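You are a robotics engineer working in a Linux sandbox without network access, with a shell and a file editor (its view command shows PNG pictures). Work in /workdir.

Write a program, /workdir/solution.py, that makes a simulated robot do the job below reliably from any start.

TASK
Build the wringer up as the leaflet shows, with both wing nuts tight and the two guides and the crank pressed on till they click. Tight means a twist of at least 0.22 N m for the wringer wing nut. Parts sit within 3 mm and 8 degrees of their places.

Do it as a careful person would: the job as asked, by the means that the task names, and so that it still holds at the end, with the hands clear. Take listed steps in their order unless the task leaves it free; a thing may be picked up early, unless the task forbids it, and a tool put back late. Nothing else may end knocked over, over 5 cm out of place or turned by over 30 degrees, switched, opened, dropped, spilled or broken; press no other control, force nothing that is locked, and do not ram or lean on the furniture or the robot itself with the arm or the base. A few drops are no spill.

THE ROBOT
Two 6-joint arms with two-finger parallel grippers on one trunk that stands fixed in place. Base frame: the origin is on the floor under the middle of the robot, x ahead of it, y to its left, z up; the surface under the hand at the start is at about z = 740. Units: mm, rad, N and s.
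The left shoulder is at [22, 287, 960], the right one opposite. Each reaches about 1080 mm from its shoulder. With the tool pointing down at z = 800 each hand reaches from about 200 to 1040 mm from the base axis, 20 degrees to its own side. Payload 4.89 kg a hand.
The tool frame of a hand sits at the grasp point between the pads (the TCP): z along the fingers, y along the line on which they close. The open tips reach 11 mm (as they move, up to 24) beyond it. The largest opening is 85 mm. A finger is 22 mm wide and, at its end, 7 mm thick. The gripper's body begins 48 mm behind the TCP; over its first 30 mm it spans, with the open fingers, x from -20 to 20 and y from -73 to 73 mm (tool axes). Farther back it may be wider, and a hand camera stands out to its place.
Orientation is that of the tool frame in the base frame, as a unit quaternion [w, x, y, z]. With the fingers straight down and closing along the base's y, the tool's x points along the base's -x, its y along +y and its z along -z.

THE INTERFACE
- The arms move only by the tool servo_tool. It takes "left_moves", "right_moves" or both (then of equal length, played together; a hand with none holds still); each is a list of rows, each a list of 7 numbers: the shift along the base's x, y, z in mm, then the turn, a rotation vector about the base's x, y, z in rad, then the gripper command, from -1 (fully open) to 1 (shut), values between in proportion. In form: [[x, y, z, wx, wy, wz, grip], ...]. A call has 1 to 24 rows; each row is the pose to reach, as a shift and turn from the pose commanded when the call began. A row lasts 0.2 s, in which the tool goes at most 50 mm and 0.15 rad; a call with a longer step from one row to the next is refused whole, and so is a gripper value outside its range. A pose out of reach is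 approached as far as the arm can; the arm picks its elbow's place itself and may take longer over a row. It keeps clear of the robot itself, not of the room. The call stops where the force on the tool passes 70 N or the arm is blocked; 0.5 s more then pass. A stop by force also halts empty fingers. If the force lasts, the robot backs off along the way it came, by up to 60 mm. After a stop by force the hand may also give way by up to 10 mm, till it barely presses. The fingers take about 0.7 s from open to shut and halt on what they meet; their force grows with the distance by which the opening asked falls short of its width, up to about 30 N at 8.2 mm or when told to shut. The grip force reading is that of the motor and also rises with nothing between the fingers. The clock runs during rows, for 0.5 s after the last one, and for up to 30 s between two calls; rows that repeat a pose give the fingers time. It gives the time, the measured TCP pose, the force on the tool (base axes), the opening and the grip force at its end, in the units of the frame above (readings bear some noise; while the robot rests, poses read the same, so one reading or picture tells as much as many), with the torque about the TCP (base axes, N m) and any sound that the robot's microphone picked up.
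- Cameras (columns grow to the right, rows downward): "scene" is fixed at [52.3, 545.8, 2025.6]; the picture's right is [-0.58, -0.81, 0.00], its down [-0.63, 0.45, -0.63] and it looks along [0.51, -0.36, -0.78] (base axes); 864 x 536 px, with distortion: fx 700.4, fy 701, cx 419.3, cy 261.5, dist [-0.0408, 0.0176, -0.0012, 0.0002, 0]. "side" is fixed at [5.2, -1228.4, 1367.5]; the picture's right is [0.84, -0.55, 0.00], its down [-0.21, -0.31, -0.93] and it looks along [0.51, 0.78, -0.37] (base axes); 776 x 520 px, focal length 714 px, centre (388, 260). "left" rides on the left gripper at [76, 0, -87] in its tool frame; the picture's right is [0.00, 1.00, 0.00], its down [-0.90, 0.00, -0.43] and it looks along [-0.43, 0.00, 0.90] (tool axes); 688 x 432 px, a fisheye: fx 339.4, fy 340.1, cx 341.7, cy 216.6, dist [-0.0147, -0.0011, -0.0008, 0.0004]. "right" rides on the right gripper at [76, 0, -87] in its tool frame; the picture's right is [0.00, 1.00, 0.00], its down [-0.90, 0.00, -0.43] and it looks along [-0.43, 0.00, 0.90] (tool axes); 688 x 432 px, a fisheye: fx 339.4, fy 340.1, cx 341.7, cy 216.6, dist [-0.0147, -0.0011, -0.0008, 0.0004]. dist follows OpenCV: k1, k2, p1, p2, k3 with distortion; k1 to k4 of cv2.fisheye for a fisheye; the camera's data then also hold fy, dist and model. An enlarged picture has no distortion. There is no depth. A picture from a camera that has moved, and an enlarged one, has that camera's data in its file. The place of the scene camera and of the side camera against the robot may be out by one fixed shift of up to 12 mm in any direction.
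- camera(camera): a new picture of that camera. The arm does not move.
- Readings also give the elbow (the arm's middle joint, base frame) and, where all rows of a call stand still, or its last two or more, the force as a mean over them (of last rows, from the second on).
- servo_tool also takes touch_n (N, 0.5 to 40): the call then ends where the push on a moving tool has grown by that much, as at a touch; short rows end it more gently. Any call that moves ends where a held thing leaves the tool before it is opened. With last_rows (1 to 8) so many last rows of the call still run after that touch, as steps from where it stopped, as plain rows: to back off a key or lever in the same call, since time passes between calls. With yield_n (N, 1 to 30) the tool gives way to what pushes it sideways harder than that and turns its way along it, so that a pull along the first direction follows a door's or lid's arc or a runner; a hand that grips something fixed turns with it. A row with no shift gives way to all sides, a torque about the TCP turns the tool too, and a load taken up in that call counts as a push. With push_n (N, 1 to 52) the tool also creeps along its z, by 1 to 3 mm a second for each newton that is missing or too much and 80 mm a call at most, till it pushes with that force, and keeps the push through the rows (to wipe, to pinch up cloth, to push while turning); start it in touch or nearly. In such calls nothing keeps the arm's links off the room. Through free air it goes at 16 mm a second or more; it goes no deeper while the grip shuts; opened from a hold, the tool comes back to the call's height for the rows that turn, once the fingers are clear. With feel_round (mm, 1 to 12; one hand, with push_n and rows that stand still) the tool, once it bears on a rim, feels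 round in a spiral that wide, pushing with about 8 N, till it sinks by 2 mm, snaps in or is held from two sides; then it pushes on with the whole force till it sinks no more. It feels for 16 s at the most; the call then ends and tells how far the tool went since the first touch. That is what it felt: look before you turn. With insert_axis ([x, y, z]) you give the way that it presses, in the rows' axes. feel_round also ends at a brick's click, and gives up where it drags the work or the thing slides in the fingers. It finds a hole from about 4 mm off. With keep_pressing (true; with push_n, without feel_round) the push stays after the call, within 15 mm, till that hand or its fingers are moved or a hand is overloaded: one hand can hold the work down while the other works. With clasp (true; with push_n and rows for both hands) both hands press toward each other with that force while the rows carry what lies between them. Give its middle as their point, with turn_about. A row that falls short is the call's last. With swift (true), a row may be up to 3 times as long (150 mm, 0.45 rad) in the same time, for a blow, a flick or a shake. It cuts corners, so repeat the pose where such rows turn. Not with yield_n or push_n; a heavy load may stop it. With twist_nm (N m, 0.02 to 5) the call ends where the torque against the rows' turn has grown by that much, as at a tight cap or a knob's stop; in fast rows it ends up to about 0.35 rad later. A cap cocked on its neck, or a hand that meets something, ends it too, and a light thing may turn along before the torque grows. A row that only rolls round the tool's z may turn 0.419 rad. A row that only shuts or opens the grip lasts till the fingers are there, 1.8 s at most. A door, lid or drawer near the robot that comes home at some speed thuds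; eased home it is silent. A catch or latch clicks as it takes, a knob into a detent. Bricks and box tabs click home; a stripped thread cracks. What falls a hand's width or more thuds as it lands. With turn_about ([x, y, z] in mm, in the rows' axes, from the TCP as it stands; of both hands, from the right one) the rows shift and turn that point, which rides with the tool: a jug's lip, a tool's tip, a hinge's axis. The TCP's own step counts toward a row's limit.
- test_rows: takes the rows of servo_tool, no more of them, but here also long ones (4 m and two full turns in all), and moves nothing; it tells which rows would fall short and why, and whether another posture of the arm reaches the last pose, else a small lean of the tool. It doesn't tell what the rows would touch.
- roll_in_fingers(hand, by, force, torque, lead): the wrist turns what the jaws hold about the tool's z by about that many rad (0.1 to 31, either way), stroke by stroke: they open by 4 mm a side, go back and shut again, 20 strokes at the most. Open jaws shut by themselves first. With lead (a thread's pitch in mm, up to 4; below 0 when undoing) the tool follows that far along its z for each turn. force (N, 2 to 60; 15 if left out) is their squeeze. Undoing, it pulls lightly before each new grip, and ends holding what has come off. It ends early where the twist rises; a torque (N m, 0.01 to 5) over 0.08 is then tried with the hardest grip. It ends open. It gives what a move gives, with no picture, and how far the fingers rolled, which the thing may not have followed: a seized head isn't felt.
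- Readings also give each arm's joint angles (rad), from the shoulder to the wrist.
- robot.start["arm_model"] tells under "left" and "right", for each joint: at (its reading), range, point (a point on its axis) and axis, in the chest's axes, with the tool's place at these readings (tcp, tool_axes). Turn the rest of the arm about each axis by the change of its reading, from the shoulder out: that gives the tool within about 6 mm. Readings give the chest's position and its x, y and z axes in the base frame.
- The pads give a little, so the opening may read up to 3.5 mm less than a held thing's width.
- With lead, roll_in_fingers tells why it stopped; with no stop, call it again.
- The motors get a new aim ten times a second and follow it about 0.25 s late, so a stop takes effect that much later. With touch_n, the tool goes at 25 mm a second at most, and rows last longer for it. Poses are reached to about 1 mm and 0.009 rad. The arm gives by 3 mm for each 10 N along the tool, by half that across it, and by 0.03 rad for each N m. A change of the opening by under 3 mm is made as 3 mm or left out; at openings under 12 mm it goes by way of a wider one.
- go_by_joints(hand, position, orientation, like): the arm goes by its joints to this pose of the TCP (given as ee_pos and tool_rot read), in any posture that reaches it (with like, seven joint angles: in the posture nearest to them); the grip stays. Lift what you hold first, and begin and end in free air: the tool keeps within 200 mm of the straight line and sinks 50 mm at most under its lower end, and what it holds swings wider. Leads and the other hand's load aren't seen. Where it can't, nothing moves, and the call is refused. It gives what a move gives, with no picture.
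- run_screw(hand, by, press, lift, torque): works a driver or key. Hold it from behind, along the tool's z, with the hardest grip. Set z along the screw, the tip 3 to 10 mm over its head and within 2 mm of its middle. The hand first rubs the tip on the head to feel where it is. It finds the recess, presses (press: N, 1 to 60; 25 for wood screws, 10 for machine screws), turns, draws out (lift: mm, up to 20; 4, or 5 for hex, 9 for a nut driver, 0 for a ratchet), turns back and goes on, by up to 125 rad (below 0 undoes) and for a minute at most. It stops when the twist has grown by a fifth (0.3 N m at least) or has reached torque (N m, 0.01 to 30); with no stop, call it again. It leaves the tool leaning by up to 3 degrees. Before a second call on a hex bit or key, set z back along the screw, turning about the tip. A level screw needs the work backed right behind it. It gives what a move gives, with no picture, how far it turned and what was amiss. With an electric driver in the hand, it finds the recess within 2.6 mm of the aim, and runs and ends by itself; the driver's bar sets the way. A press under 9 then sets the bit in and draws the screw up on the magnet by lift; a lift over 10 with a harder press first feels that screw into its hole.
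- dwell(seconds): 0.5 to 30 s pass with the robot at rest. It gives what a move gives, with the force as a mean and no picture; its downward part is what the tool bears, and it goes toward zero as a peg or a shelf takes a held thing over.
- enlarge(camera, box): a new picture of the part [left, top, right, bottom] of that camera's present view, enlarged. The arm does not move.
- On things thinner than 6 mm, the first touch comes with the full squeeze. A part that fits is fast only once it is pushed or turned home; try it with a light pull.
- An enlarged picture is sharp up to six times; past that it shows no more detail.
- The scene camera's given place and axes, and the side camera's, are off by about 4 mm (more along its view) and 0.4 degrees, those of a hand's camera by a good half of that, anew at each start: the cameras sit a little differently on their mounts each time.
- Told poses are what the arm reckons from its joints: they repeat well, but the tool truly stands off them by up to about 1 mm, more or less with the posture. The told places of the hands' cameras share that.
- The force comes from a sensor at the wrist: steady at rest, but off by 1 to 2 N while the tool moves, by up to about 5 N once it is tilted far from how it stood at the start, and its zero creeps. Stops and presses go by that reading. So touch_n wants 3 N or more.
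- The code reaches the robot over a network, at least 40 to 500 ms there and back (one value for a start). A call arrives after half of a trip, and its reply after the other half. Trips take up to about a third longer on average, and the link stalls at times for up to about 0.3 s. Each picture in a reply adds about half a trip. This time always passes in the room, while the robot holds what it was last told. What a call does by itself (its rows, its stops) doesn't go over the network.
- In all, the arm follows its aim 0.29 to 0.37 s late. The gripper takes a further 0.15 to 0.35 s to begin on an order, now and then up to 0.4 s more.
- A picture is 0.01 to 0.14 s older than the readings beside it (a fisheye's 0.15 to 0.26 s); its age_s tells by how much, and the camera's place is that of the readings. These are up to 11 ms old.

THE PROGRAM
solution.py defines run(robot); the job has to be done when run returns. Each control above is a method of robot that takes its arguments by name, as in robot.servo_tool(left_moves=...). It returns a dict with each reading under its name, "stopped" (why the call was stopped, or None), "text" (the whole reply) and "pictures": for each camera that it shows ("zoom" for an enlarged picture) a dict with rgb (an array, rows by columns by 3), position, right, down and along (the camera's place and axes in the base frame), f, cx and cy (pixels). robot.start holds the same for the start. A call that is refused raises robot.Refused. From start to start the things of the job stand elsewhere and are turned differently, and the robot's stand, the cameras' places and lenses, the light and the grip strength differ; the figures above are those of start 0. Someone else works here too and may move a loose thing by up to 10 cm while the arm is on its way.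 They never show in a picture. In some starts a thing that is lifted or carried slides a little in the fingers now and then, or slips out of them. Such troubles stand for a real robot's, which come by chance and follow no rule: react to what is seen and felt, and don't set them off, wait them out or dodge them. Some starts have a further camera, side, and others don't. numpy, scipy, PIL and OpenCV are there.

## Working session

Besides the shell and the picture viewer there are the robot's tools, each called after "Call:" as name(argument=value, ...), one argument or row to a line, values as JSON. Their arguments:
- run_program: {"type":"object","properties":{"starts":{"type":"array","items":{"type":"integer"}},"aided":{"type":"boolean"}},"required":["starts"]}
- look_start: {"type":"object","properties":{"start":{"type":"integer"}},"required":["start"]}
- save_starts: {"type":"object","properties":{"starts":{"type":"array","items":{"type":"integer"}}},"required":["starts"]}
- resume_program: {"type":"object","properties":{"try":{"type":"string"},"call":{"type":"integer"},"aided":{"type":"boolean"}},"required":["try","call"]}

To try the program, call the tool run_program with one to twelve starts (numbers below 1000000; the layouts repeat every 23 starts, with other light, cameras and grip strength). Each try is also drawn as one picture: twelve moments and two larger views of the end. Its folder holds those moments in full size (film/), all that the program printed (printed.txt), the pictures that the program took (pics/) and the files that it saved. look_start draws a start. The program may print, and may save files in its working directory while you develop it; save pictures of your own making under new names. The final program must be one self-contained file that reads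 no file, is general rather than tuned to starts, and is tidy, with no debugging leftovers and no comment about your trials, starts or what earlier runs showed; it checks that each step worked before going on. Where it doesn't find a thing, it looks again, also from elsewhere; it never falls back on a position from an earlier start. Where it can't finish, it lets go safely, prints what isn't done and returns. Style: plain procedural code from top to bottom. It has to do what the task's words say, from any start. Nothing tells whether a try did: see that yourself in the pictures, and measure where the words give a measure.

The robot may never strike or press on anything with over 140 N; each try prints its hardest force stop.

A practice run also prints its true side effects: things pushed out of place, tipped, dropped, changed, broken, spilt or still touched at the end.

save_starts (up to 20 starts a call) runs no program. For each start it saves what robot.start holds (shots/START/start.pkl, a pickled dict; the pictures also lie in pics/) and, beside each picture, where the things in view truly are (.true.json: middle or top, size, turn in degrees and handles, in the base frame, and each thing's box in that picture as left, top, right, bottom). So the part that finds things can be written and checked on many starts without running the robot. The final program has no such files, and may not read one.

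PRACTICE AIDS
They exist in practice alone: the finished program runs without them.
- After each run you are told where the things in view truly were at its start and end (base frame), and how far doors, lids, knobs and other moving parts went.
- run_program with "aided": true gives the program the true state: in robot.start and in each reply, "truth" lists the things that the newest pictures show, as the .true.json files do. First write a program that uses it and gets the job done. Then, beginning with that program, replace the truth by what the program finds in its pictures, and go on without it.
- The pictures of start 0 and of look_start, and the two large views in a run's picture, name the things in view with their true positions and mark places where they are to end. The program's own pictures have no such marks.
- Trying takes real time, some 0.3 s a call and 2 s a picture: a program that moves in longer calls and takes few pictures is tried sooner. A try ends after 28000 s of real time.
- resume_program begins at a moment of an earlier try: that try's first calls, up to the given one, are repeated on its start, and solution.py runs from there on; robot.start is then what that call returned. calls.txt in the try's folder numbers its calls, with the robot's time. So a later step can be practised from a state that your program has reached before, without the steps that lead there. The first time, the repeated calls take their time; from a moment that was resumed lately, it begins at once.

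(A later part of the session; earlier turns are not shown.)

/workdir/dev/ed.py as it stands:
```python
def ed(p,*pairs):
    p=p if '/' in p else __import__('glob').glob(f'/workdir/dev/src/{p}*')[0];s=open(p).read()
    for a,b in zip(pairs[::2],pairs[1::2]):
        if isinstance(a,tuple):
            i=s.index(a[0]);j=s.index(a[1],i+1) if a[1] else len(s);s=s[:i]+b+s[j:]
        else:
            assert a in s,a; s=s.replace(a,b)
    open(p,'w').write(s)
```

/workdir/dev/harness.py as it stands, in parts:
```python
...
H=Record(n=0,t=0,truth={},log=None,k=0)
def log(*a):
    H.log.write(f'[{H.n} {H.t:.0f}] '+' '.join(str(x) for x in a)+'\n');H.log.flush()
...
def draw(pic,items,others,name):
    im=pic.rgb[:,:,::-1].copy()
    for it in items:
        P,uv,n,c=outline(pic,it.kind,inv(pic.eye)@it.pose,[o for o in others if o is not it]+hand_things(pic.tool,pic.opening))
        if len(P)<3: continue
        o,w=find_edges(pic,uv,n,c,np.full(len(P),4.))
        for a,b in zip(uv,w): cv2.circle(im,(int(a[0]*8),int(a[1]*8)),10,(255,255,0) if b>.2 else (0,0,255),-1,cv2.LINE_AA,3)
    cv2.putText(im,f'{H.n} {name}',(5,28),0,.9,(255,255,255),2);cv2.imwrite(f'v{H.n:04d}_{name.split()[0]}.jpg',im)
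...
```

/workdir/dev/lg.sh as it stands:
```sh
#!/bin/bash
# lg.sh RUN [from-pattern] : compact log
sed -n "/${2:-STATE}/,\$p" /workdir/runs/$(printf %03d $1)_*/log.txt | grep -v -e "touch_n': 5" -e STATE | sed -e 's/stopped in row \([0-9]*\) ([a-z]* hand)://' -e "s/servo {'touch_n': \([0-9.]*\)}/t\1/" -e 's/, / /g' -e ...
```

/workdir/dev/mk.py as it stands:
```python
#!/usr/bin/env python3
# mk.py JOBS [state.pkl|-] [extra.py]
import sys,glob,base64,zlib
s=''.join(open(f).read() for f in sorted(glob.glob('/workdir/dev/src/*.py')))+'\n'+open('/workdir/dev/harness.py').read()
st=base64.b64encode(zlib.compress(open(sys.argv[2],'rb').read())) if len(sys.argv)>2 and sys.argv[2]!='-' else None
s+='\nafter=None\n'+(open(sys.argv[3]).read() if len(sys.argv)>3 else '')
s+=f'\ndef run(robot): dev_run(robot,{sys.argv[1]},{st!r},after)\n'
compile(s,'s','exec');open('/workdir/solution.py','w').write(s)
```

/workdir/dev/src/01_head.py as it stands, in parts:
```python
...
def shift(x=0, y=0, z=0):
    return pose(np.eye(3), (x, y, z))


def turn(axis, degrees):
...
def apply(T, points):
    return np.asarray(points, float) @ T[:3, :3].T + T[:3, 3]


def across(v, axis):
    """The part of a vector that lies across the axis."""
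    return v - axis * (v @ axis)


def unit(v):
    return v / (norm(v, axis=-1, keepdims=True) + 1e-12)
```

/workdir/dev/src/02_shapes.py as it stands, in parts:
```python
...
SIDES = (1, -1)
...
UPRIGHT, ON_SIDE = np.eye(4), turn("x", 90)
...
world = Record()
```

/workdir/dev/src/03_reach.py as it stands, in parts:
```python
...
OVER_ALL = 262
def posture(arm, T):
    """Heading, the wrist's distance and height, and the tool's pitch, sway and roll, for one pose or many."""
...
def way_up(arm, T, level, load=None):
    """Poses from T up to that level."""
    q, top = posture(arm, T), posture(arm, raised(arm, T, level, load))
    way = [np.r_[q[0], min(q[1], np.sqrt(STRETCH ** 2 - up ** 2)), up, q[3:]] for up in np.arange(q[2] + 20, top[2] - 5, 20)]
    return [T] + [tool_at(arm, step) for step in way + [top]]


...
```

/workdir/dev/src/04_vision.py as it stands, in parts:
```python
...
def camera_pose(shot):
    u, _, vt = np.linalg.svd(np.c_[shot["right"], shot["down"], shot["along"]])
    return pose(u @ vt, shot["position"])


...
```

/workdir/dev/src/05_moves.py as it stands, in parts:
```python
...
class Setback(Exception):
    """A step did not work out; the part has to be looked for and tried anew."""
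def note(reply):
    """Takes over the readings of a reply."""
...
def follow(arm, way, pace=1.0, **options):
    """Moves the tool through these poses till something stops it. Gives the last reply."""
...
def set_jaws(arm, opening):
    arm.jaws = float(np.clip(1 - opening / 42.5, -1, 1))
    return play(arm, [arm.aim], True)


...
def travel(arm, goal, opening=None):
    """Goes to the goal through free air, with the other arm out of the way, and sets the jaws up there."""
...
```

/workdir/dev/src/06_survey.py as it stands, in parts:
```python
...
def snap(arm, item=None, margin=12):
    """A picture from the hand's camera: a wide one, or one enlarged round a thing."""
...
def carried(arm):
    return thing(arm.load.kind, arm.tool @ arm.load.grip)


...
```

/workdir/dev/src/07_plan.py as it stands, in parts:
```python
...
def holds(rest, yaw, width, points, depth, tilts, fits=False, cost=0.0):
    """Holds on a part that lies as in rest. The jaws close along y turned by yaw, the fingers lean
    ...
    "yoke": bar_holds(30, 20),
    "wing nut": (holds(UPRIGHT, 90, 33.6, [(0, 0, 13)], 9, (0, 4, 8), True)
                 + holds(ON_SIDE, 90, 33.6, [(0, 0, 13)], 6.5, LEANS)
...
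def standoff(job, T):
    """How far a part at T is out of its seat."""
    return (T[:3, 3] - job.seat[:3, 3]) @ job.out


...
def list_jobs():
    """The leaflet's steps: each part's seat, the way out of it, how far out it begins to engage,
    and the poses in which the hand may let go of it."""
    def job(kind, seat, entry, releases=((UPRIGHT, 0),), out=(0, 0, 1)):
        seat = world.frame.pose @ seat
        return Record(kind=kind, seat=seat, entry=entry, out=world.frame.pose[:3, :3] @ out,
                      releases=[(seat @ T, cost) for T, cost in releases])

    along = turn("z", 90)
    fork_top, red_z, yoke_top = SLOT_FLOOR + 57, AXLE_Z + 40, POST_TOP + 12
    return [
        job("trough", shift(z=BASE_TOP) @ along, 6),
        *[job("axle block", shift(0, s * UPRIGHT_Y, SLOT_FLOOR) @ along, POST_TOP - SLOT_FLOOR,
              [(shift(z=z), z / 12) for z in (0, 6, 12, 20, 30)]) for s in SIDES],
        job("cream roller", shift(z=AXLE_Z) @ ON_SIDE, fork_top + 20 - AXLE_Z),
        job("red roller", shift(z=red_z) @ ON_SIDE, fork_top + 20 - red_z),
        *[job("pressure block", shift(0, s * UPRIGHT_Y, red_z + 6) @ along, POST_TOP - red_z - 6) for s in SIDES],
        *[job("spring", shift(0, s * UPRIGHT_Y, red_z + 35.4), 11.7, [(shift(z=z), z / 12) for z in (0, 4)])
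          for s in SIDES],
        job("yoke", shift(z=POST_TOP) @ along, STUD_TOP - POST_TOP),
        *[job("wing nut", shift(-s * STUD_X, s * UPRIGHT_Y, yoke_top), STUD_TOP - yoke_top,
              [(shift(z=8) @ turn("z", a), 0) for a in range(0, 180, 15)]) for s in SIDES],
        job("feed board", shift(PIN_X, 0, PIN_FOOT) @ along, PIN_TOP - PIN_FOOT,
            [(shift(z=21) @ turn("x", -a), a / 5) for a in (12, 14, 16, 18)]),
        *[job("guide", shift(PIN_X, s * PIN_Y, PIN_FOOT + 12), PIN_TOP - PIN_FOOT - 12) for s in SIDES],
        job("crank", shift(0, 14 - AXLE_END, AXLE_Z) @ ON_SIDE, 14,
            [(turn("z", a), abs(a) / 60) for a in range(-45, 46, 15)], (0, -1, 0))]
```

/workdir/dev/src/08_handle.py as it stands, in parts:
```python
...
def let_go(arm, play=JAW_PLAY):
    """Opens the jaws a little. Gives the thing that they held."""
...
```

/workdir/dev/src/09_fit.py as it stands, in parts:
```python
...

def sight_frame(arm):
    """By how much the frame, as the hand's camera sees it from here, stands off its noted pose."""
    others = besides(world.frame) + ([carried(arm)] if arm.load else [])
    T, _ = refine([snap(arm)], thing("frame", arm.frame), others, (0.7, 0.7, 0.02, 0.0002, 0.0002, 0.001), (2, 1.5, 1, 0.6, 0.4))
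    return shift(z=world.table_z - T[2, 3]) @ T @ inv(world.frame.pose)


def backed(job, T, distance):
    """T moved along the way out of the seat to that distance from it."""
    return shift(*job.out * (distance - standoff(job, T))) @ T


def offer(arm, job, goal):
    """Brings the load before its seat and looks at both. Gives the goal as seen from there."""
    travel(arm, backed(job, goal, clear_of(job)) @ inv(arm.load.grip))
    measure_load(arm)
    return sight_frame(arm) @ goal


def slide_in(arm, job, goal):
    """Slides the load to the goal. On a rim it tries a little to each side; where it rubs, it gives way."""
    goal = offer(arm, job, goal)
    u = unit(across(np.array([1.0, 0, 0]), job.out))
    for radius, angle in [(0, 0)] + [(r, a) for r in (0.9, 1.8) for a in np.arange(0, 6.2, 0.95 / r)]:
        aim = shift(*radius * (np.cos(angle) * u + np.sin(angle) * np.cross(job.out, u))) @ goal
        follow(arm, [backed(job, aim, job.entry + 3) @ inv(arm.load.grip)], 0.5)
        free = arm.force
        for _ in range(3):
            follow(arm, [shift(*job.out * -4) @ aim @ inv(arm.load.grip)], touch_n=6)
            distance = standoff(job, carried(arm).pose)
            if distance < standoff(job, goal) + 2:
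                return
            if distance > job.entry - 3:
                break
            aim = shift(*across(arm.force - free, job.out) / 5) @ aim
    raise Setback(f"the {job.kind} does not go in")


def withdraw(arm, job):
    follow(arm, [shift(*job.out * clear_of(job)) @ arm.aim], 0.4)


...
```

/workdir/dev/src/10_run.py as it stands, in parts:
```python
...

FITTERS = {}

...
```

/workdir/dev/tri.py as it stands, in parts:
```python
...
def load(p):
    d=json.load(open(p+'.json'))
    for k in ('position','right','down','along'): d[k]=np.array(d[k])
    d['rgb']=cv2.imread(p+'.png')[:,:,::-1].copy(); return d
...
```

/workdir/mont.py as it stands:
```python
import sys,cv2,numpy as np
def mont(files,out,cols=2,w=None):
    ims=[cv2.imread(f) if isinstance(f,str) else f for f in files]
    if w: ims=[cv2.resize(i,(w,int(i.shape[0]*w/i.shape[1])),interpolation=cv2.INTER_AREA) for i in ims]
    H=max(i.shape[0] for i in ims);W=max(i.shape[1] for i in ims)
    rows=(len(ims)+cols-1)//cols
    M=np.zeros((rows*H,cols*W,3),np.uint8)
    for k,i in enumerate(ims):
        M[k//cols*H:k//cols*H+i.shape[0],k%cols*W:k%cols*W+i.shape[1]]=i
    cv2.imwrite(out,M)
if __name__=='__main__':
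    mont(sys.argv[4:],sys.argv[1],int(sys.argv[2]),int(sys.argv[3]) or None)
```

View /workdir/pics/m1.png

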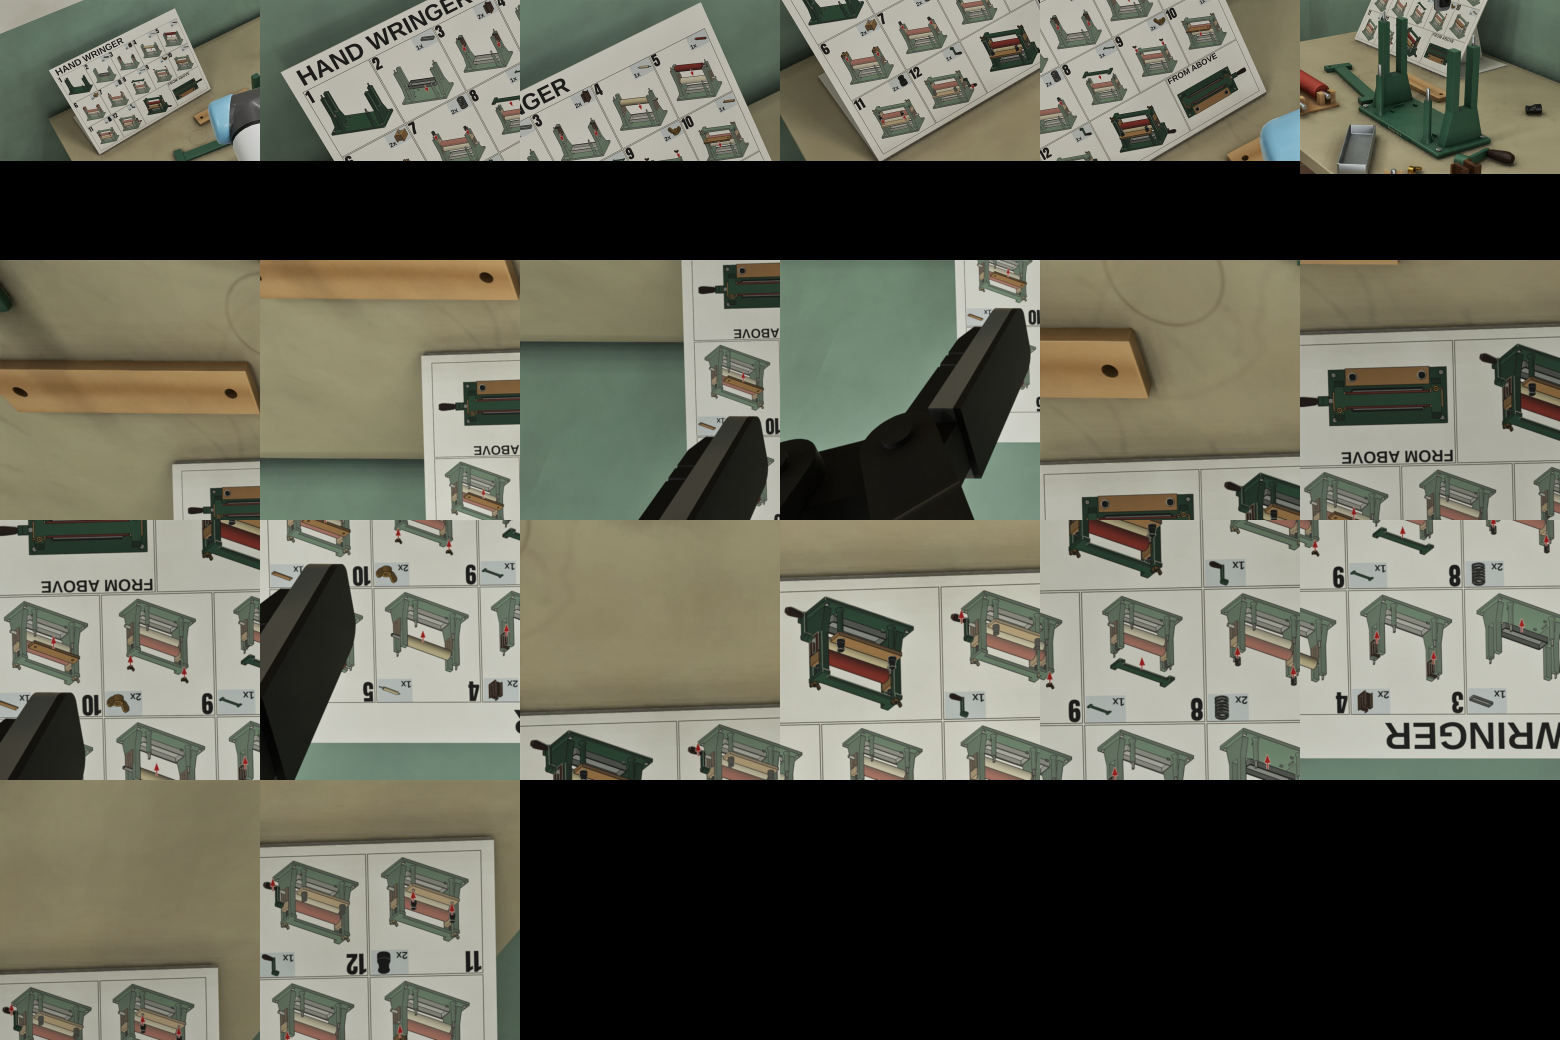

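```bash
cd /workdir; python3 - <<'E'
import cv2,numpy as np
a=cv2.rotate(cv2.imread('runs/003_start0/pics/014_zoom.png'),cv2.ROTATE_180)[130:530]
b=cv2.rotate(cv2.imread('runs/003_start0/pics/019_zoom.png'),cv2.ROTATE_180)[130:530]
cv2.imwrite('pics/m1.png',np.hstack([b,a]))
E
```

```text
(no output)
```

View /workdir/pics/m1.png

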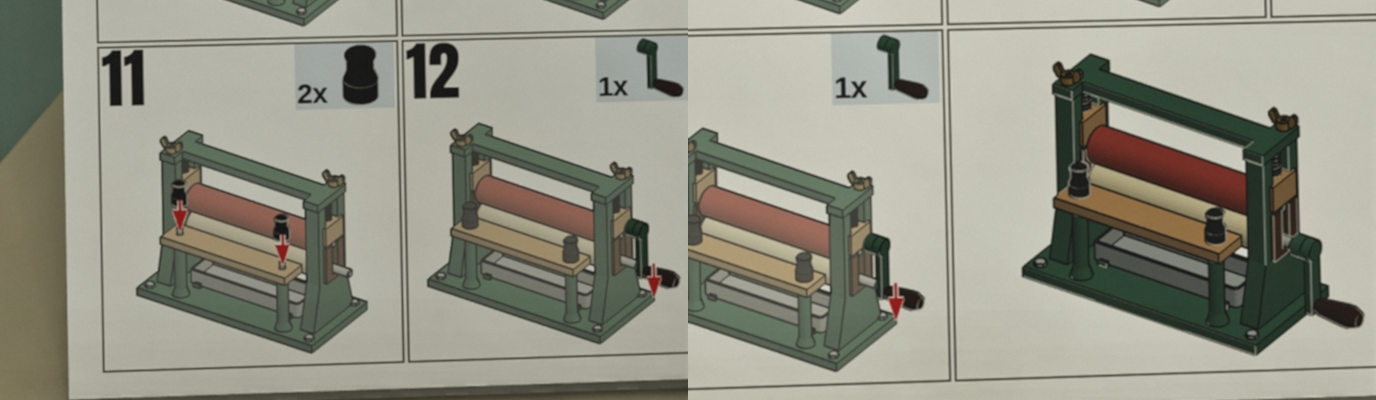

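```bash
cd /workdir/dev; python3 - <<'E'
from ed import ed
ed('09',('def slide_in','def withdraw'),'''def aims(job, goal):
    """The goal, and then goals a little to each side of it."""
    u = unit(across(np.array([1.0, 0, 0]), job.out))
    return [goal] + [shift(*radius * (np.cos(angle) * u + np.sin(angle) * np.cross(job.out, u))) @ goal
                     for radius in (0.9, 1.8) for angle in np.arange(0, 6.2, 0.95 / radius)]


def bring(arm, poses, pace=1.0, **options):
    """Moves the load through these poses."""
    return follow(arm, [T @ inv(arm.load.grip) for T in poses], pace, **options)


def slide_in(arm, job, goal):
    """Slides the load to the goal. On a rim it tries a little to each side; where it rubs, it gives way."""
    for aim in aims(job, offer(arm, job, goal)):
        bring(arm, [backed(job, aim, job.entry + 3)], 0.5)
        free = arm.force
        for _ in range(3):
            bring(arm, [shift(*job.out * -4) @ aim], touch_n=6)
            distance = standoff(job, carried(arm).pose)
            if distance < standoff(job, goal) + 2:
                return
            if distance > job.entry - 3:
                break
            aim = shift(*across(arm.force - free, job.out) / 5) @ aim
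    raise Setback(f"the {job.kind} does not go in")


''')
open('src/09_fit.py','a').write('''def start_thread(arm, job, goal):
    """Sets the nut on its stud and turns it under a light push, till it stays on against a pull."""
    for aim in aims(job, offer(arm, job, goal)):
        bring(arm, [backed(job, aim, job.entry + 3)] * 3)
        free = arm.force
        bring(arm, [backed(job, aim, job.entry - 7)], 0.03, touch_n=4)
        height = standoff(job, carried(arm).pose)
        for start in (0, 60):
            bring(arm, [backed(job, aim, height - 2) @ turn("z", -start - a) for a in range(0, 61, 6)], bearing=True)
            height = standoff(job, carried(arm).pose)
        bring(arm, [backed(job, aim, height + 3) @ turn("z", -120)] * 3, bearing=True)
        if (free - arm.force) @ job.out > 3:
            bring(arm, [backed(job, aim, height) @ turn("z", -120)], bearing=True)
            return
    raise Setback("the wing nut does not take its thread")


def screw_on(arm, job, goal):
    start_thread(arm, job, goal)
    item = let_go(arm)
    item.pose, item.fitted = job.seat, True
    for _ in range(6):
        reply = note(world.robot.roll_in_fingers(hand=arm.name, by=31, lead=PITCH, torque=TIGHT))
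        arm.aim, arm.jaws = arm.tool, 1 - arm.opening / 42.5
        if "torque asked for" in reply["text"]:
            break
    item.pose = job.seat @ turn("z", np.degrees(np.arctan2(*(inv(job.seat) @ arm.tool)[1::-1, 1])))
    follow(arm, way_up(arm, arm.tool, OVER_ALL)[1:], 0.4)


''')
ed('10','FITTERS = {}','FITTERS = {"wing nut": screw_on}')
ed('09','def sight_frame','PITCH, TIGHT = 1, 0.35\n\n\ndef sight_frame')
ed('07','(holds(UPRIGHT, 90, 33.6, [(0, 0, 13)], 9, (0, 4, 8), True)','(holds(UPRIGHT, 90, 33.6, [(0, 0, 13)], 9, (0,), True)',
 '[(shift(z=8) @ turn("z", a), 0) for a in range(0, 180, 15)]) for s in SIDES],',
 '[(shift(z=8) @ turn("y", -lean) @ turn("z", a), lean / 3) for a in range(0, 180, 30) for lean in (0, 1.5, 3, 4.5)])\n          for s in SIDES],')
E
tail -c 300 src/09_fit.py | cat -A | tail -5; grep -n "def lay_in" -A12 src/09_fit.py; (python3 p1.py 6 4 7 2 & python3 p1.py 9 13 14 18; wait)
```

```text
            break$
    item.pose = job.seat @ turn("z", np.degrees(np.arctan2(*(inv(job.seat) @ arm.tool)[1::-1, 1])))$
    follow(arm, way_up(arm, arm.tool, OVER_ALL)[1:], 0.4)$
$
$
57:def lay_in(arm, job, goal):
58-    slide_in(arm, job, goal)
59-    item = let_go(arm, 6)
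60-    item.pose, item.fitted = job.seat, True
61-    withdraw(arm, job)
62-
63-
64-def start_thread(arm, job, goal):
65-    """Sets the nut on its stud and turns it under a light push, till it stays on against a pull."""
66-    for aim in aims(job, offer(arm, job, goal)):
67-        bring(arm, [backed(job, aim, job.entry + 3)] * 3)
68-        free = arm.force
69-        bring(arm, [backed(job, aim, job.entry - 7)], 0.03, touch_n=4)
6 -150 133 trou:0.5R0>0 axle:3.6R10>10 axle:3.0R5>5 crea:1.1R0>0 red :1.1R0>0 pres:1.5R5>5 pres:1.5R10>10 spri:1.0R7>7 spri:0.8R0>0 yoke:2.0L40>40 wing:3.1R30>60R0>0 wing:3.1R30>60R0>0 feed:5.6L7>19 guid:3.6R31>63R10>10 guid:3.9R45>49R10>10 cran:3.5R21>25
9 -50 170 trou:0.4R0>0 axle:5.0R20>20 axle:2.7R0>0 crea:1.3R10>10 red :1.3L0>15 pres:1.6L5>5 pres:1.5R10>10 spri:1.0L7>7 spri:1.0R7>7 yoke:0.9L30>30 wing:2.8R30>60L0>0 wing:3.0R30>60R0>0 feed:10.3L40>40L0>18 guid:3.6R31>63R10>10 guid:3.7R31>63L10>10 cran:5.7R4>5R21>25
4 50 138 trou:0.5L0>0 axle:3.4L5>5 axle:3.0R5>5 crea:1.1L0>0 red :1.1L0>0 pres:1.5L5>5 pres:1.8R10>10 spri:1.2L14>14 spri:1.0R7>7 yoke:0.3L7>7 wing:3.6R45>45L0>0 wing:NONE feed:5.6L0>18 guid:3.7R31>63R10>10 guid:3.7R31>63L10>10 cran:NONE
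13 -150 133 trou:0.5R0>0 axle:3.6R10>10 axle:2.7R0>0 crea:1.1R0>0 red :1.1R0>0 pres:1.5R5>5 pres:NONE spri:1.0R7>7 spri:0.8R0>0 yoke:2.0L40>40 wing:3.3R30>60R0>0 wing:5.0R15>15R30>60R0>0 feed:5.7L7>19 guid:3.7R31>63R10>10 guid:6.4R29>30R30>63R10>10 cran:3.4R21>25
7 50 143 trou:0.5L0>0 axle:2.7L0>0 axle:3.0R5>5 crea:1.1L0>0 red :1.1L0>0 pres:4.7R20>20L5>5 pres:NONE spri:2.8R0>0L0>0 spri:1.0R7>7 yoke:0.3L7>7 wing:2.9R30>60L0>0 wing:5.1R30>60R0>5 feed:5.6L0>18 guid:3.7R31>63R10>10 guid:3.7R31>63L10>10 cran:3.4R21>25
14 -50 169 trou:2.2R14>14 axle:3.4L5>5 axle:2.7R0>0 crea:1.3R10>10 red :1.3L0>15 pres:1.7L10>10 pres:5.3R30>30R10>10 spri:1.5R21>21 spri:1.3R7>7 yoke:0.9L30>30 wing:2.8R30>60L0>0 wing:2.9R30>60R0>0 feed:5.6L0>18 guid:6.1R14>15R30>63R10>10 guid:7.7R45>0R30>63L10>10 cran:3.4R21>25
2 0 117 trou:0.4R0>0 axle:4.7R0>0L0>0 axle:2.7R0>0 crea:1.2L10>10 red :1.2L10>10 pres:2.5R20>20 pres:4.7L20>20R10>10 spri:1.0L7>7 spri:0.8R0>0 yoke:0.5L21>21 wing:2.9R30>60L0>0 wing:3.8R30>60R0>2 feed:NONE guid:3.8R31>63R10>10 guid:4.2R45>49L10>10 cran:7.4R4>5R21>25
18 50 83 trou:0.5L0>0 axle:2.7L0>0 axle:3.0R5>5 crea:1.1L0>0 red :1.1L0>0 pres:1.5L5>5 pres:2.8R20>20 spri:2.8R0>0L0>0 spri:1.2R14>14 yoke:0.3L7>7 wing:3.0L30>60L0>0 wing:5.3R30>60R0>5 feed:5.6L0>18 guid:3.7L31>63R10>10 guid:3.8R31>63L10>10 cran:3.4R21>25
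```

```bash
cd /workdir/dev; cat >> harness.py <<'E'
def outside(p,half=70,tag='s',cams=('side','scene')):
    """zoomed picture of a fixed camera round a point"""
    for c in cams:
        try:
            if not hasattr(H,c): setattr(H,c,world.robot.camera(camera=c)['pictures'][c])
        except Exception: continue
        s=getattr(H,c);q=apply(inv(camera_pose(s)),p);uv=q[:2]/q[2]*s['f']+[s['cx'],s['cy']];h=half*s['f']/q[2]
        r=world.robot.enlarge(camera=c,box=[int(uv[0]-1.5*h),int(uv[1]-h),int(uv[0]+1.5*h),int(uv[1]+h)])
        cv2.imwrite(f'v{H.n:04d}_{tag}.jpg',r['pictures']['zoom']['rgb'][:,:,::-1]);return
def tru(word): log('TRUE',[(t['name'].split()[-1],t['centre'],t['yaw'],t['tilt']) for t in H.truth if word in t['name'] and t['centre'][2]>775])
E
cat > e8.py <<'E'
def board_test(arm,job,goal):
    slide_in(arm,job,goal);p=job.seat[:3,3]+[0,0,30]
    log('standoff',standoff(job,carried(arm).pose),arm.force,arm.torque);outside(p);tru('board')
    it=let_go(arm,14);it.pose,it.fitted=job.seat,True;outside(p);tru('board')
    follow(arm,[arm.aim@shift(z=-60)],.4);outside(p);tru('board');draw(snap(arm,it),[it],world.things,'b')
FITTERS['feed board']=board_test
E
./mk.py '[10,11,12]' ../runs/017_start52/state10.pkl e8.py
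```

```text
(no output)
```

Call:
resume_program(
  try="017_start52",
  call=105,
  aided=true,
)

```text
start 52: the program ran to its end; ended at 767 s after 117 calls; force stops 0; side effects: none; picture: runs/018_start52/film.png
truly, at the start (base frame, mm): drip trough middle [680.0, -243.0, 752.0], turned 77.0 degrees; forked axle block middle [777.0, -521.0, 768.0], turned -89.0 degrees; forked axle block middle [968.0, -372.0, 768.0], turned 151.0 degrees; cream driven roller middle [658.0, 166.0, 766.0], turned 180.0 degrees; red top roller middle [732.0, 180.0, 766.0], turned 0.0 degrees; pale pressure block middle [775.0, -677.0, 760.0], turned -87.0 degrees; pale pressure block middle [637.0, -436.0, 760.0], turned -150.0 degrees; steel coil spring middle [965.0, -441.0, 756.0], turned -156.0 degrees; steel coil spring middle [650.0, -377.0, 756.0], turned -159.0 degrees; green top yoke middle [836.0, 155.0, 746.0], turned -93.0 degrees; beech feed board middle [939.0, 178.0, 746.0], turned 104.0 degrees; wringer wing nut middle [700.0, -619.0, 748.0], turned -132.0 degrees; wringer wing nut middle [864.0, -563.0, 748.0], turned 25.0 degrees; black cloth guide middle [698.0, -421.0, 751.0], turned -29.0 degrees; black cloth guide middle [935.0, -497.0, 751.0], turned -149.0 degrees; wringer crank middle [858.0, -402.0, 753.0], turned 16.0 degrees
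truly, at the end (base frame, mm): drip trough middle [680.0, -243.0, 752.0], turned 77.0 degrees; forked axle block middle [777.0, -521.0, 768.0], turned -89.0 degrees; forked axle block middle [968.0, -372.0, 768.0], turned 151.0 degrees; cream driven roller middle [658.0, 166.0, 766.0], turned 180.0 degrees; red top roller middle [732.0, 180.0, 766.0], turned 0.0 degrees; pale pressure block middle [775.0, -677.0, 760.0], turned -87.0 degrees; pale pressure block middle [637.0, -436.0, 760.0], turned -150.0 degrees; steel coil spring middle [965.0, -441.0, 756.0], turned -156.0 degrees; steel coil spring middle [650.0, -377.0, 756.0], turned -159.0 degrees; green top yoke middle [851.0, -149.0, 950.0], turned -90.0 degrees; beech feed board middle [794.0, -150.0, 844.0], turned 90.0 degrees; wringer wing nut middle [827.0, -31.0, 965.0], turned -80.0 degrees; wringer wing nut middle [873.0, -269.0, 965.0], turned -124.0 degrees; black cloth guide middle [698.0, -421.0, 751.0], turned -29.0 degrees; black cloth guide middle [935.0, -497.0, 751.0], turned -149.0 degrees; wringer crank middle [858.0, -402.0, 753.0], turned 16.0 degrees
222 real 397
```

```bash
cd /workdir; dev/lg.sh 18 | grep -v -e "measure" -e take | cut -c1-190; python3 mont.py pics/m1.png 4 400 runs/018_start52/v*_[sb].jpg
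```

```text
[105 0] ===== 10 wing nut
[105 0] PICK wing nut [701. -618. 748.] right 3.5 [[29.0 -8.0 -14.0] [-54.0 32.0 -21.0] [0.0 -0.0 -52.0] [0.0 -0.0 12.0]]
[119 203] load wing nut 0.78 [1. 0.92] [0. 0. 0. 0. 0. 0.] w 34.0 F [-2.1 0.4 0.] true [1.4 -0.4 -0.]
[121 206] t3 [652.6 -599.6 761.7] F [-1.9 0.8 2.2] M [-0.04 -0.06 -0.16] w 34.0 TOUCH
[122 208] let go wing nut [-200.07 -430.75 1.12] tilt [0.1 -0.1]
[124 209] PICK wing nut [650. -580. 749.] right 0.4 [[0.0 -0.0 -53.0] [0.0 -0.0 12.0]]
[136 233] load wing nut 0.79 [1. 0.98] [-1.35 0.01 0.38 0. 0.15 0.09] w 33.6 F [1. 0.4 -0.3] true [0.9 0.7 -0.3]
[137 233] frame 0.58 [-0.13 0.1 -0.05] [0. -0. -0.01]
[139 237] t4 [826.9 -31.8 989.6] F [0.8 0.9 -0.1] M [-0.17 0.08 0.01] w 34.0 TOUCH
[144 247] let go wing nut [-23.2 117.01 221.29] tilt [0. 0.7]
[145 316] roll_ {'hand': 'right' 'by': 31 'lead': 1 'torque': 0.35} [827.6 -31.6 986.8] F [0.6 0.4 0.0] M [-0.07 0.09 0.02] w 50.4 fingers rolled: 16.406 | strokes: 6
[146 382] roll_ {'hand': 'right' 'by': 31 'lead': 1 'torque': 0.35} [827.5 -31.7 985.1] F [0.8 0.8 -0.6] M [-0.1 0.11 -0.01] w 50.4 fingers rolled: 15.708 | strokes: 6
[147 432] roll_ {'hand': 'right' 'by': 31 'lead': 1 'torque': 0.35} [827.5 -32.2 982.5] F [1.0 1.5 0.2] M [-0.16 0.15 0.0] w 14.4 fingers rolled: 3.456 | strokes: 4 | stopped: the grip shut 
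[148 449] roll_ {'hand': 'right' 'by': 31 'lead': 1 'torque': 0.35} [827.6 -32.3 982.7] F [1.2 0.4 -0.2] M [-0.05 0.17 -0.01] w 22.8 fingers rolled: 1.815 | strokes: 3 | stopped: the twist a
[149 451] ===== 11 wing nut
[149 451] PICK wing nut [864. -563. 748.] right 3.4 [[-24.0 19.0 145.0] [-54.0 32.0 -21.0] [0.0 -0.0 -52.0] [0.0 -0.0 -1.0]]
[165 488] load wing nut 0.04 [1. 0.93] [-0.85 0.94 2.75 0.05 -1.03 -0.04] w 34.0 F [-1.2 -0.2 0.3] true [0.7 1.7 -3.2]
[167 492] t3 [653.4 -600.6 761.6] F [-1.6 0.4 1.0] M [-0.05 -0.09 -0.18] w 34.0 TOUCH
[168 493] let go wing nut [-200.04 -430.22 -1.38] tilt [-0.1 0.3]
[170 495] PICK wing nut [650. -581. 749.] right 0.1 [[0.0 -0.0 -52.0] [0.0 -0.0 -1.0]]
[182 516] load wing nut 0.82 [1. 0.98] [-1.02 0.38 -0.11 -0. 0.15 0.08] w 33.6 F [0.6 -0.3 0.1] true [1.2 0.5 0.6]
[183 516] frame 0.47 [-0.02 -0.09 -0.05] [-0. -0. 0.01]
[185 520] t4 [873.0 -269.6 989.8] F [1.2 0.4 1.0] M [-0.04 0.09 0.02] w 33.6 TOUCH
[190 531] let go wing nut [23.02 -120.84 221.48] tilt [0.4 0.4]
[191 600] roll_ {'hand': 'right' 'by': 31 'lead': 1 'torque': 0.35} [874.3 -269.5 987.1] F [0.5 0.7 0.2] M [-0.08 0.05 0.01] w 50.4 fingers rolled: 16.232 | strokes: 6
[192 666] roll_ {'hand': 'right' 'by': 31 'lead': 1 'torque': 0.35} [874.9 -269.3 985.3] F [0.3 0.8 0.5] M [-0.13 0.04 -0.04] w 50.8 fingers rolled: 15.708 | strokes: 6
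[193 708] roll_ {'hand': 'right' 'by': 31 'lead': 1 'torque': 0.35} [873.2 -269.7 982.7] F [-0.4 1.4 0.8] M [-0.06 -0.05 0.15] w 14.4 fingers rolled: 3.91 | strokes: 3 | stopped: the grip sh
[194 720] roll_ {'hand': 'right' 'by': 31 'lead': 1 'torque': 0.35} [873.3 -269.7 982.8] F [0.8 0.5 0.8] M [-0.06 0.14 -0.01] w 22.8 fingers rolled: 0.0 | strokes: 2 | stopped: the twist at 
[195 722] ===== 12 feed board
[195 722] PICK feed board [939. 177. 746.] left 5.7 [[2.0 -7.0 -71.0] [19.0 3.0 -61.0]]
[212 761] load feed board 0.66 [1. 0.64] [0. 0. 0. 0. 0. 0.] w 42.0 F [0.5 0.3 0.1] true [0.9 0.8 0.2]
[213 761] frame 0.92 [0.3 0.41 -0.02] [0. -0. -0.01]
[215 764] t6 [786.5 -147.3 880.6] F [3.2 -0.4 2.9] M [0.1 0.13 0.17] w 42.0 
[215 764] standoff 18.144198681535816 [3.2 -0.4 2.9] [0.1 0.13 0.17]
[217 764] TRUE [('board' [793.0 -150.0 862.0] 90.0 18)]
[218 765] let go feed board [-55.17 0.56 116.87] tilt [-17.8 0.2]
[219 765] TRUE [('board' [794.0 -150.0 844.0] 90.0 0)]
[221 767] TRUE [('board' [794.0 -150.0 844.0] 90.0 0)]
[222 767] PRINT real 397
```

View /workdir/pics/m1.png

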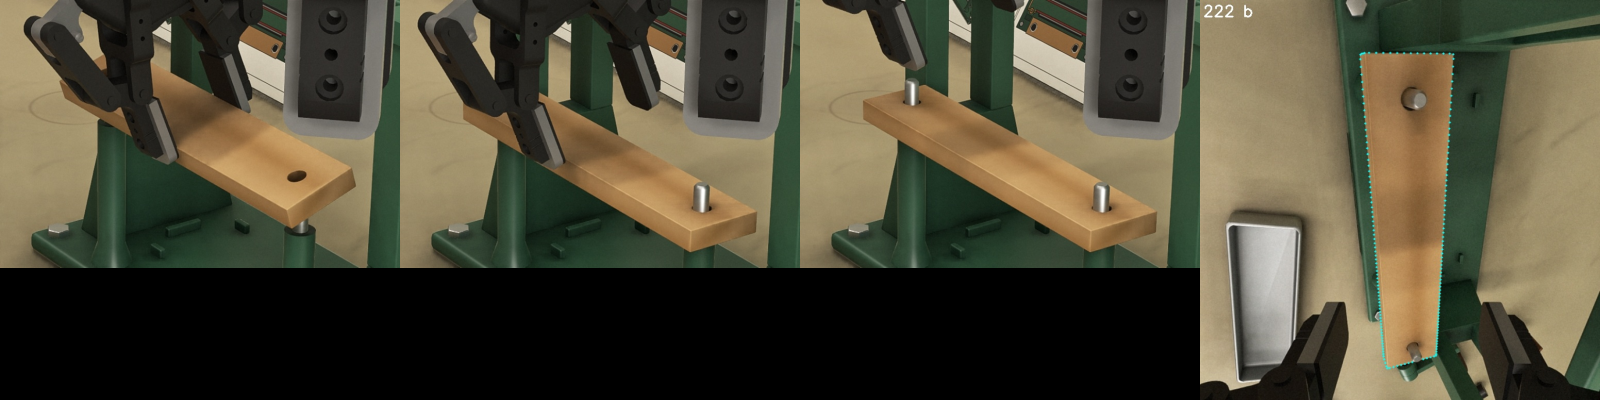

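```bash
cd /workdir; grep roll_ runs/018_start52/log.txt | sed 's/.*| strokes/strokes/'; grep -n "tight\|fork" runs/017_start52/log.txt | tail -32 | cut -c1-150 | awk 'NR%3==0'; python3 mont.py pics/m1.png 4 400 runs/018_start52/v01{19,36,65,82}_l.jpg
```

```text
strokes: 6
strokes: 6
strokes: 4 | stopped: the grip shut on nothing
strokes: 3 | stopped: the twist at the wrist rose to the torque asked for
strokes: 6
strokes: 6
strokes: 3 | stopped: the grip shut on nothing
strokes: 2 | stopped: the twist at the wrist rose to the torque asked for
231:[364 898] fork 11.3 [ 0.4  0.3 46.4] roll -30.1 dz 0.2 F [0.8 0.3 0.6] M [-0.03  0.16 -0.01] w 7.2
243:[385 948] fork 11.4 [ 0.4 -0.  46.2] roll -30.1 dz 0.1 F [0.6 0.8 0.9] M [-0.14  0.1  -0.02] w 7.2
251:[397 969] tight [ 0.6 -0.6 57.5] roll -38.1 dz -0.5 F [0.4 0.7 0.7] M [-0.1   0.07 -0.02] w 7.2
254:[400 972] tight [ 0.6 -0.6 57.6] roll -50.1 dz -0.4 F [0.3 1.4 0.2] M [-0.2   0.08 -0.01] w 7.2
257:[403 975] tight [ 0.6 -0.7 57.6] roll -62.0 dz -0.4 F [0.5 0.8 1. ] M [-0.12  0.08 -0.02] w 7.2
260:[406 978] tight [ 0.7 -0.7 57.5] roll -73.9 dz -0.5 F [0.7 0.  0.5] M [0.02 0.1  0.  ] w 7.2
263:[409 980] tight [ 0.6 -0.2 57.7] roll -86.0 dz -0.3 F [-0.1  0.7  0.6] M [-0.08  0.   -0.02] w 7.2
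266:[412 983] tight [ 0.6 -0.3 57.8] roll -98.1 dz -0.2 F [0.4 0.6 0.5] M [-0.07  0.07  0.  ] w 7.2
269:[415 986] tight [ 0.6 -0.3 57.7] roll -110.2 dz -0.3 F [0.1 0.7 0.8] M [-0.07  0.03 -0.02] w 7.2
272:[418 989] tight [ 0.7 -0.4 57.6] roll -122.0 dz -0.4 F [ 0.6  0.5 -0.2] M [-0.08  0.1  -0.01] w 7.2
```

View /workdir/pics/m1.png

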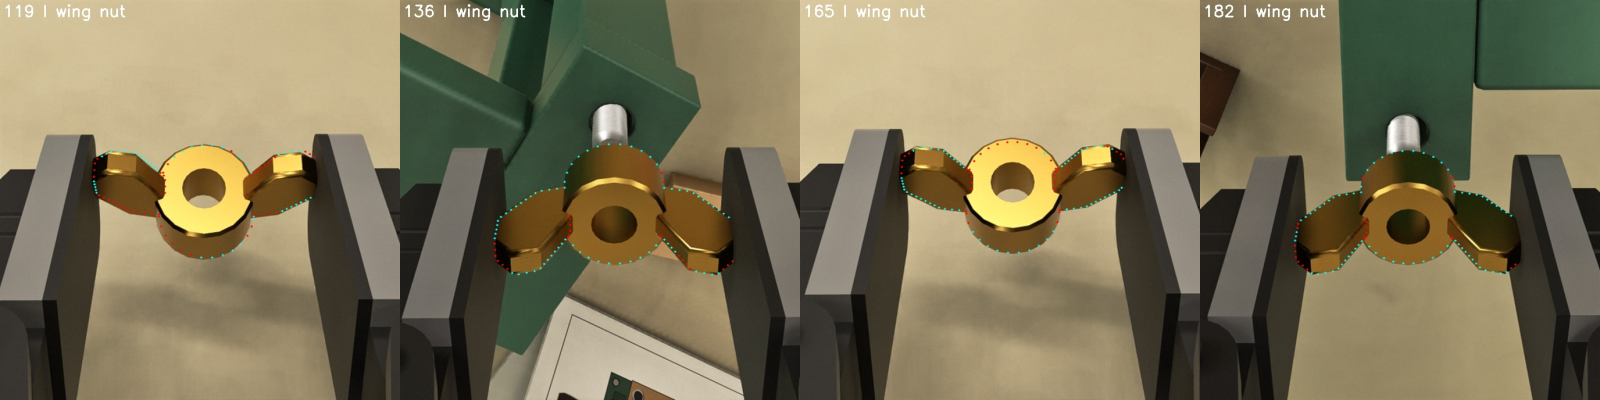

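```bash
cd /workdir/dev; cat >> e8.py <<'E'
def press_test(arm,job,goal):
    p=job.seat[:3,3]+job.out*20;w=job.kind
    for aim in aims(job,offer(arm,job,goal)):
        bring(arm,[backed(job,aim,job.entry+3)]*3);free=arm.force
        bring(arm,[backed(job,aim,-4)],.04,touch_n=4);d=standoff(job,carried(arm).pose);log('touch at',round(d,1));outside(p,50);tru(w)
        if d<job.entry-1.5: break
    for k in range(25):
        r=follow(arm,[shift(*job.out*-1.2)@arm.aim],bearing=True)
        log('press',(inv(job.seat)@carried(arm).pose)[:3,3].round(1),'F',arm.force-free,'M',arm.torque,'w',arm.opening,[k for k in r if not k.startswith(('left','right','chest'))] if 'click' in r['text'] else '')
        if 'click' in r['text'] or (arm.force-free)@job.out>52 or standoff(job,carried(arm).pose)<-3: break
    outside(p,50);tru(w)
    follow(arm,[arm.tool],bearing=True)
    it=let_go(arm,8);it.pose,it.fitted=job.seat,True;outside(p,50);tru(w)
    follow(arm,[arm.aim@shift(z=-50)],.4);outside(p);tru(w);draw(snap(arm,it),[it],world.things,'b')
    world.robot.dwell(seconds=3);outside(p,100);tru(w);tru('cream')
FITTERS['guide']=FITTERS['crank']=press_test
def nut_check(arm,job,goal):
    screw_on(arm,job,goal);it=world.things[-1];p=job.seat[:3,3]
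    outside(p,40);t=min([t for t in H.truth if 'nut' in t['name']],key=lambda t:norm(t['centre']-p));log(t['centre'],t['yaw'])
    set_jaws(arm,26);T=arm.aim
    a=(t['yaw']+90-np.degrees(np.arctan2(T[1,1],T[0,1]))+90)%180-90;T=T@turn('z',-a)
    if posture(arm,T)[5]<-60 or posture(arm,T)[5]>160: T=T@turn('z',180)
    T[:3,3]=p+[0,0,4]-24.3*T[:3,2]
    travel(arm,shift(z=25)@T);follow(arm,[T],touch_n=5);set_jaws(arm,19);m0=arm.torque[2]
    follow(arm,[arm.aim@turn('z',60)],.2,twist_nm=.08)
    for k in range(12):
        follow(arm,[arm.aim@turn('z',1.5)]*3,bearing=True);outside(p,40,'x');t=min([t for t in H.truth if 'nut' in t['name']],key=lambda t:norm(t['centre']-p))
        log('twist',posture(arm,arm.tool)[5].round(1),round(arm.torque[2]-m0,2),arm.force,arm.opening,t['yaw'])
        if arm.torque[2]-m0>.42: break
    follow(arm,[arm.aim@turn('z',-12)]);set_jaws(arm,26);follow(arm,way_up(arm,arm.tool,OVER_ALL)[1:],.4)
FITTERS['wing nut']=nut_check
E
sed -i 's/for _ in range(4):\n        try/XX/' src/10_run.py; python3 - <<'E'
from ed import ed
ed('10','for _ in range(4):','for _ in range(8):')
E
./mk.py 'range(16)' - e8.py
```

```text
(no output)
```

Call:
run_program(
  starts=[52,18],
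  aided=true,
)

```text
start 52: the program ran to its end; ended at 1519 s after 698 calls; force stops 0; side effects: none; picture: runs/019_start52/film.png
truly, at the start (base frame, mm): drip trough middle [680.0, -243.0, 752.0], turned 77.0 degrees; forked axle block middle [777.0, -521.0, 768.0], turned -89.0 degrees; forked axle block middle [968.0, -372.0, 768.0], turned 151.0 degrees; cream driven roller middle [658.0, 166.0, 766.0], turned 180.0 degrees; red top roller middle [732.0, 180.0, 766.0], turned 0.0 degrees; pale pressure block middle [775.0, -677.0, 760.0], turned -87.0 degrees; pale pressure block middle [637.0, -436.0, 760.0], turned -150.0 degrees; steel coil spring middle [965.0, -441.0, 756.0], turned -156.0 degrees; steel coil spring middle [650.0, -377.0, 756.0], turned -159.0 degrees; green top yoke middle [836.0, 155.0, 746.0], turned -93.0 degrees; beech feed board middle [939.0, 178.0, 746.0], turned 104.0 degrees; wringer wing nut middle [700.0, -619.0, 748.0], turned -132.0 degrees; wringer wing nut middle [864.0, -563.0, 748.0], turned 25.0 degrees; black cloth guide middle [698.0, -421.0, 751.0], turned -29.0 degrees; black cloth guide middle [935.0, -497.0, 751.0], turned -149.0 degrees; wringer crank middle [858.0, -402.0, 753.0], turned 16.0 degrees
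truly, at the end (base frame, mm): drip trough middle [850.0, -150.0, 764.0], turned 90.0 degrees; forked axle block middle [850.0, -30.0, 849.0], turned -90.0 degrees; forked axle block middle [850.0, -269.0, 849.0], turned 90.0 degrees; cream driven roller middle [850.0, -162.0, 835.0], turned 180.0 degrees; red top roller middle [850.0, -149.0, 875.0], turned 0.0 degrees; pale pressure block middle [850.0, -31.0, 901.0], turned -90.0 degrees; pale pressure block middle [849.0, -268.0, 901.0], turned -90.0 degrees; steel coil spring middle [849.0, -268.0, 926.0], turned -144.0 degrees; steel coil spring middle [849.0, -30.0, 926.0], turned -149.0 degrees; green top yoke middle [849.0, -151.0, 950.0], turned -90.0 degrees; beech feed board middle [794.0, -149.0, 844.0], turned 90.0 degrees; wringer wing nut middle [827.0, -31.0, 965.0], turned -91.0 degrees; wringer wing nut middle [873.0, -269.0, 965.0], turned -131.0 degrees; black cloth guide middle [794.0, -235.0, 868.0], turned 149.0 degrees; black cloth guide middle [794.0, -65.0, 868.0], turned -52.0 degrees; wringer crank middle [819.0, -331.0, 753.0], turned -34.0 degrees
698 real 1306

start 18: the program ran to its end; ended at 764 s after 373 calls; force stops 0; side effects: wringer spring1 is still touched; picture: runs/019_start18/film.png
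truly, at the start (base frame, mm): drip trough middle [681.0, -46.0, 752.0], turned -70.0 degrees; forked axle block middle [718.0, -183.0, 768.0], turned 123.0 degrees; forked axle block middle [654.0, -483.0, 768.0], turned -74.0 degrees; cream driven roller middle [658.0, 366.0, 766.0], turned 180.0 degrees; red top roller middle [732.0, 380.0, 766.0], turned 0.0 degrees; pale pressure block middle [685.0, 171.0, 760.0], turned -84.0 degrees; pale pressure block middle [871.0, -150.0, 760.0], turned 114.0 degrees; steel coil spring middle [675.0, -406.0, 756.0], turned -16.0 degrees; steel coil spring middle [997.0, -285.0, 756.0], turned 171.0 degrees; green top yoke middle [815.0, 341.0, 746.0], turned -94.0 degrees; beech feed board middle [955.0, 417.0, 746.0], turned 124.0 degrees; wringer wing nut middle [739.0, -327.0, 748.0], turned 24.0 degrees; wringer wing nut middle [713.0, -246.0, 748.0], turned -159.0 degrees; black cloth guide middle [800.0, -287.0, 751.0], turned 132.0 degrees; black cloth guide middle [800.0, -372.0, 751.0], turned 56.0 degrees; wringer crank middle [978.0, -190.0, 753.0], turned -21.0 degrees
truly, at the end (base frame, mm): drip trough middle [850.0, 50.0, 764.0], turned -90.0 degrees; forked axle block middle [850.0, 169.0, 849.0], turned 90.0 degrees; forked axle block middle [850.0, -69.0, 849.0], turned -90.0 degrees; cream driven roller middle [849.0, 37.0, 835.0], turned 180.0 degrees; red top roller middle [851.0, 50.0, 875.0], turned 180.0 degrees; pale pressure block middle [850.0, 169.0, 901.0], turned -90.0 degrees; pale pressure block middle [849.0, -69.0, 901.0], turned 90.0 degrees; steel coil spring middle [848.0, 169.0, 926.0], turned 33.0 degrees; steel coil spring middle [847.0, -72.0, 939.0], turned 157.0 degrees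; green top yoke middle [815.0, 341.0, 746.0], turned -94.0 degrees; beech feed board middle [955.0, 417.0, 746.0], turned 124.0 degrees; wringer wing nut middle [739.0, -327.0, 748.0], turned 24.0 degrees; wringer wing nut middle [713.0, -246.0, 748.0], turned -159.0 degrees; black cloth guide middle [800.0, -287.0, 751.0], turned 132.0 degrees; black cloth guide middle [800.0, -372.0, 751.0], turned 56.0 degrees; wringer crank middle [978.0, -190.0, 753.0], turned -21.0 degrees
373 the spring does not go in
373 FAILED 8 spring
373 real 643
```

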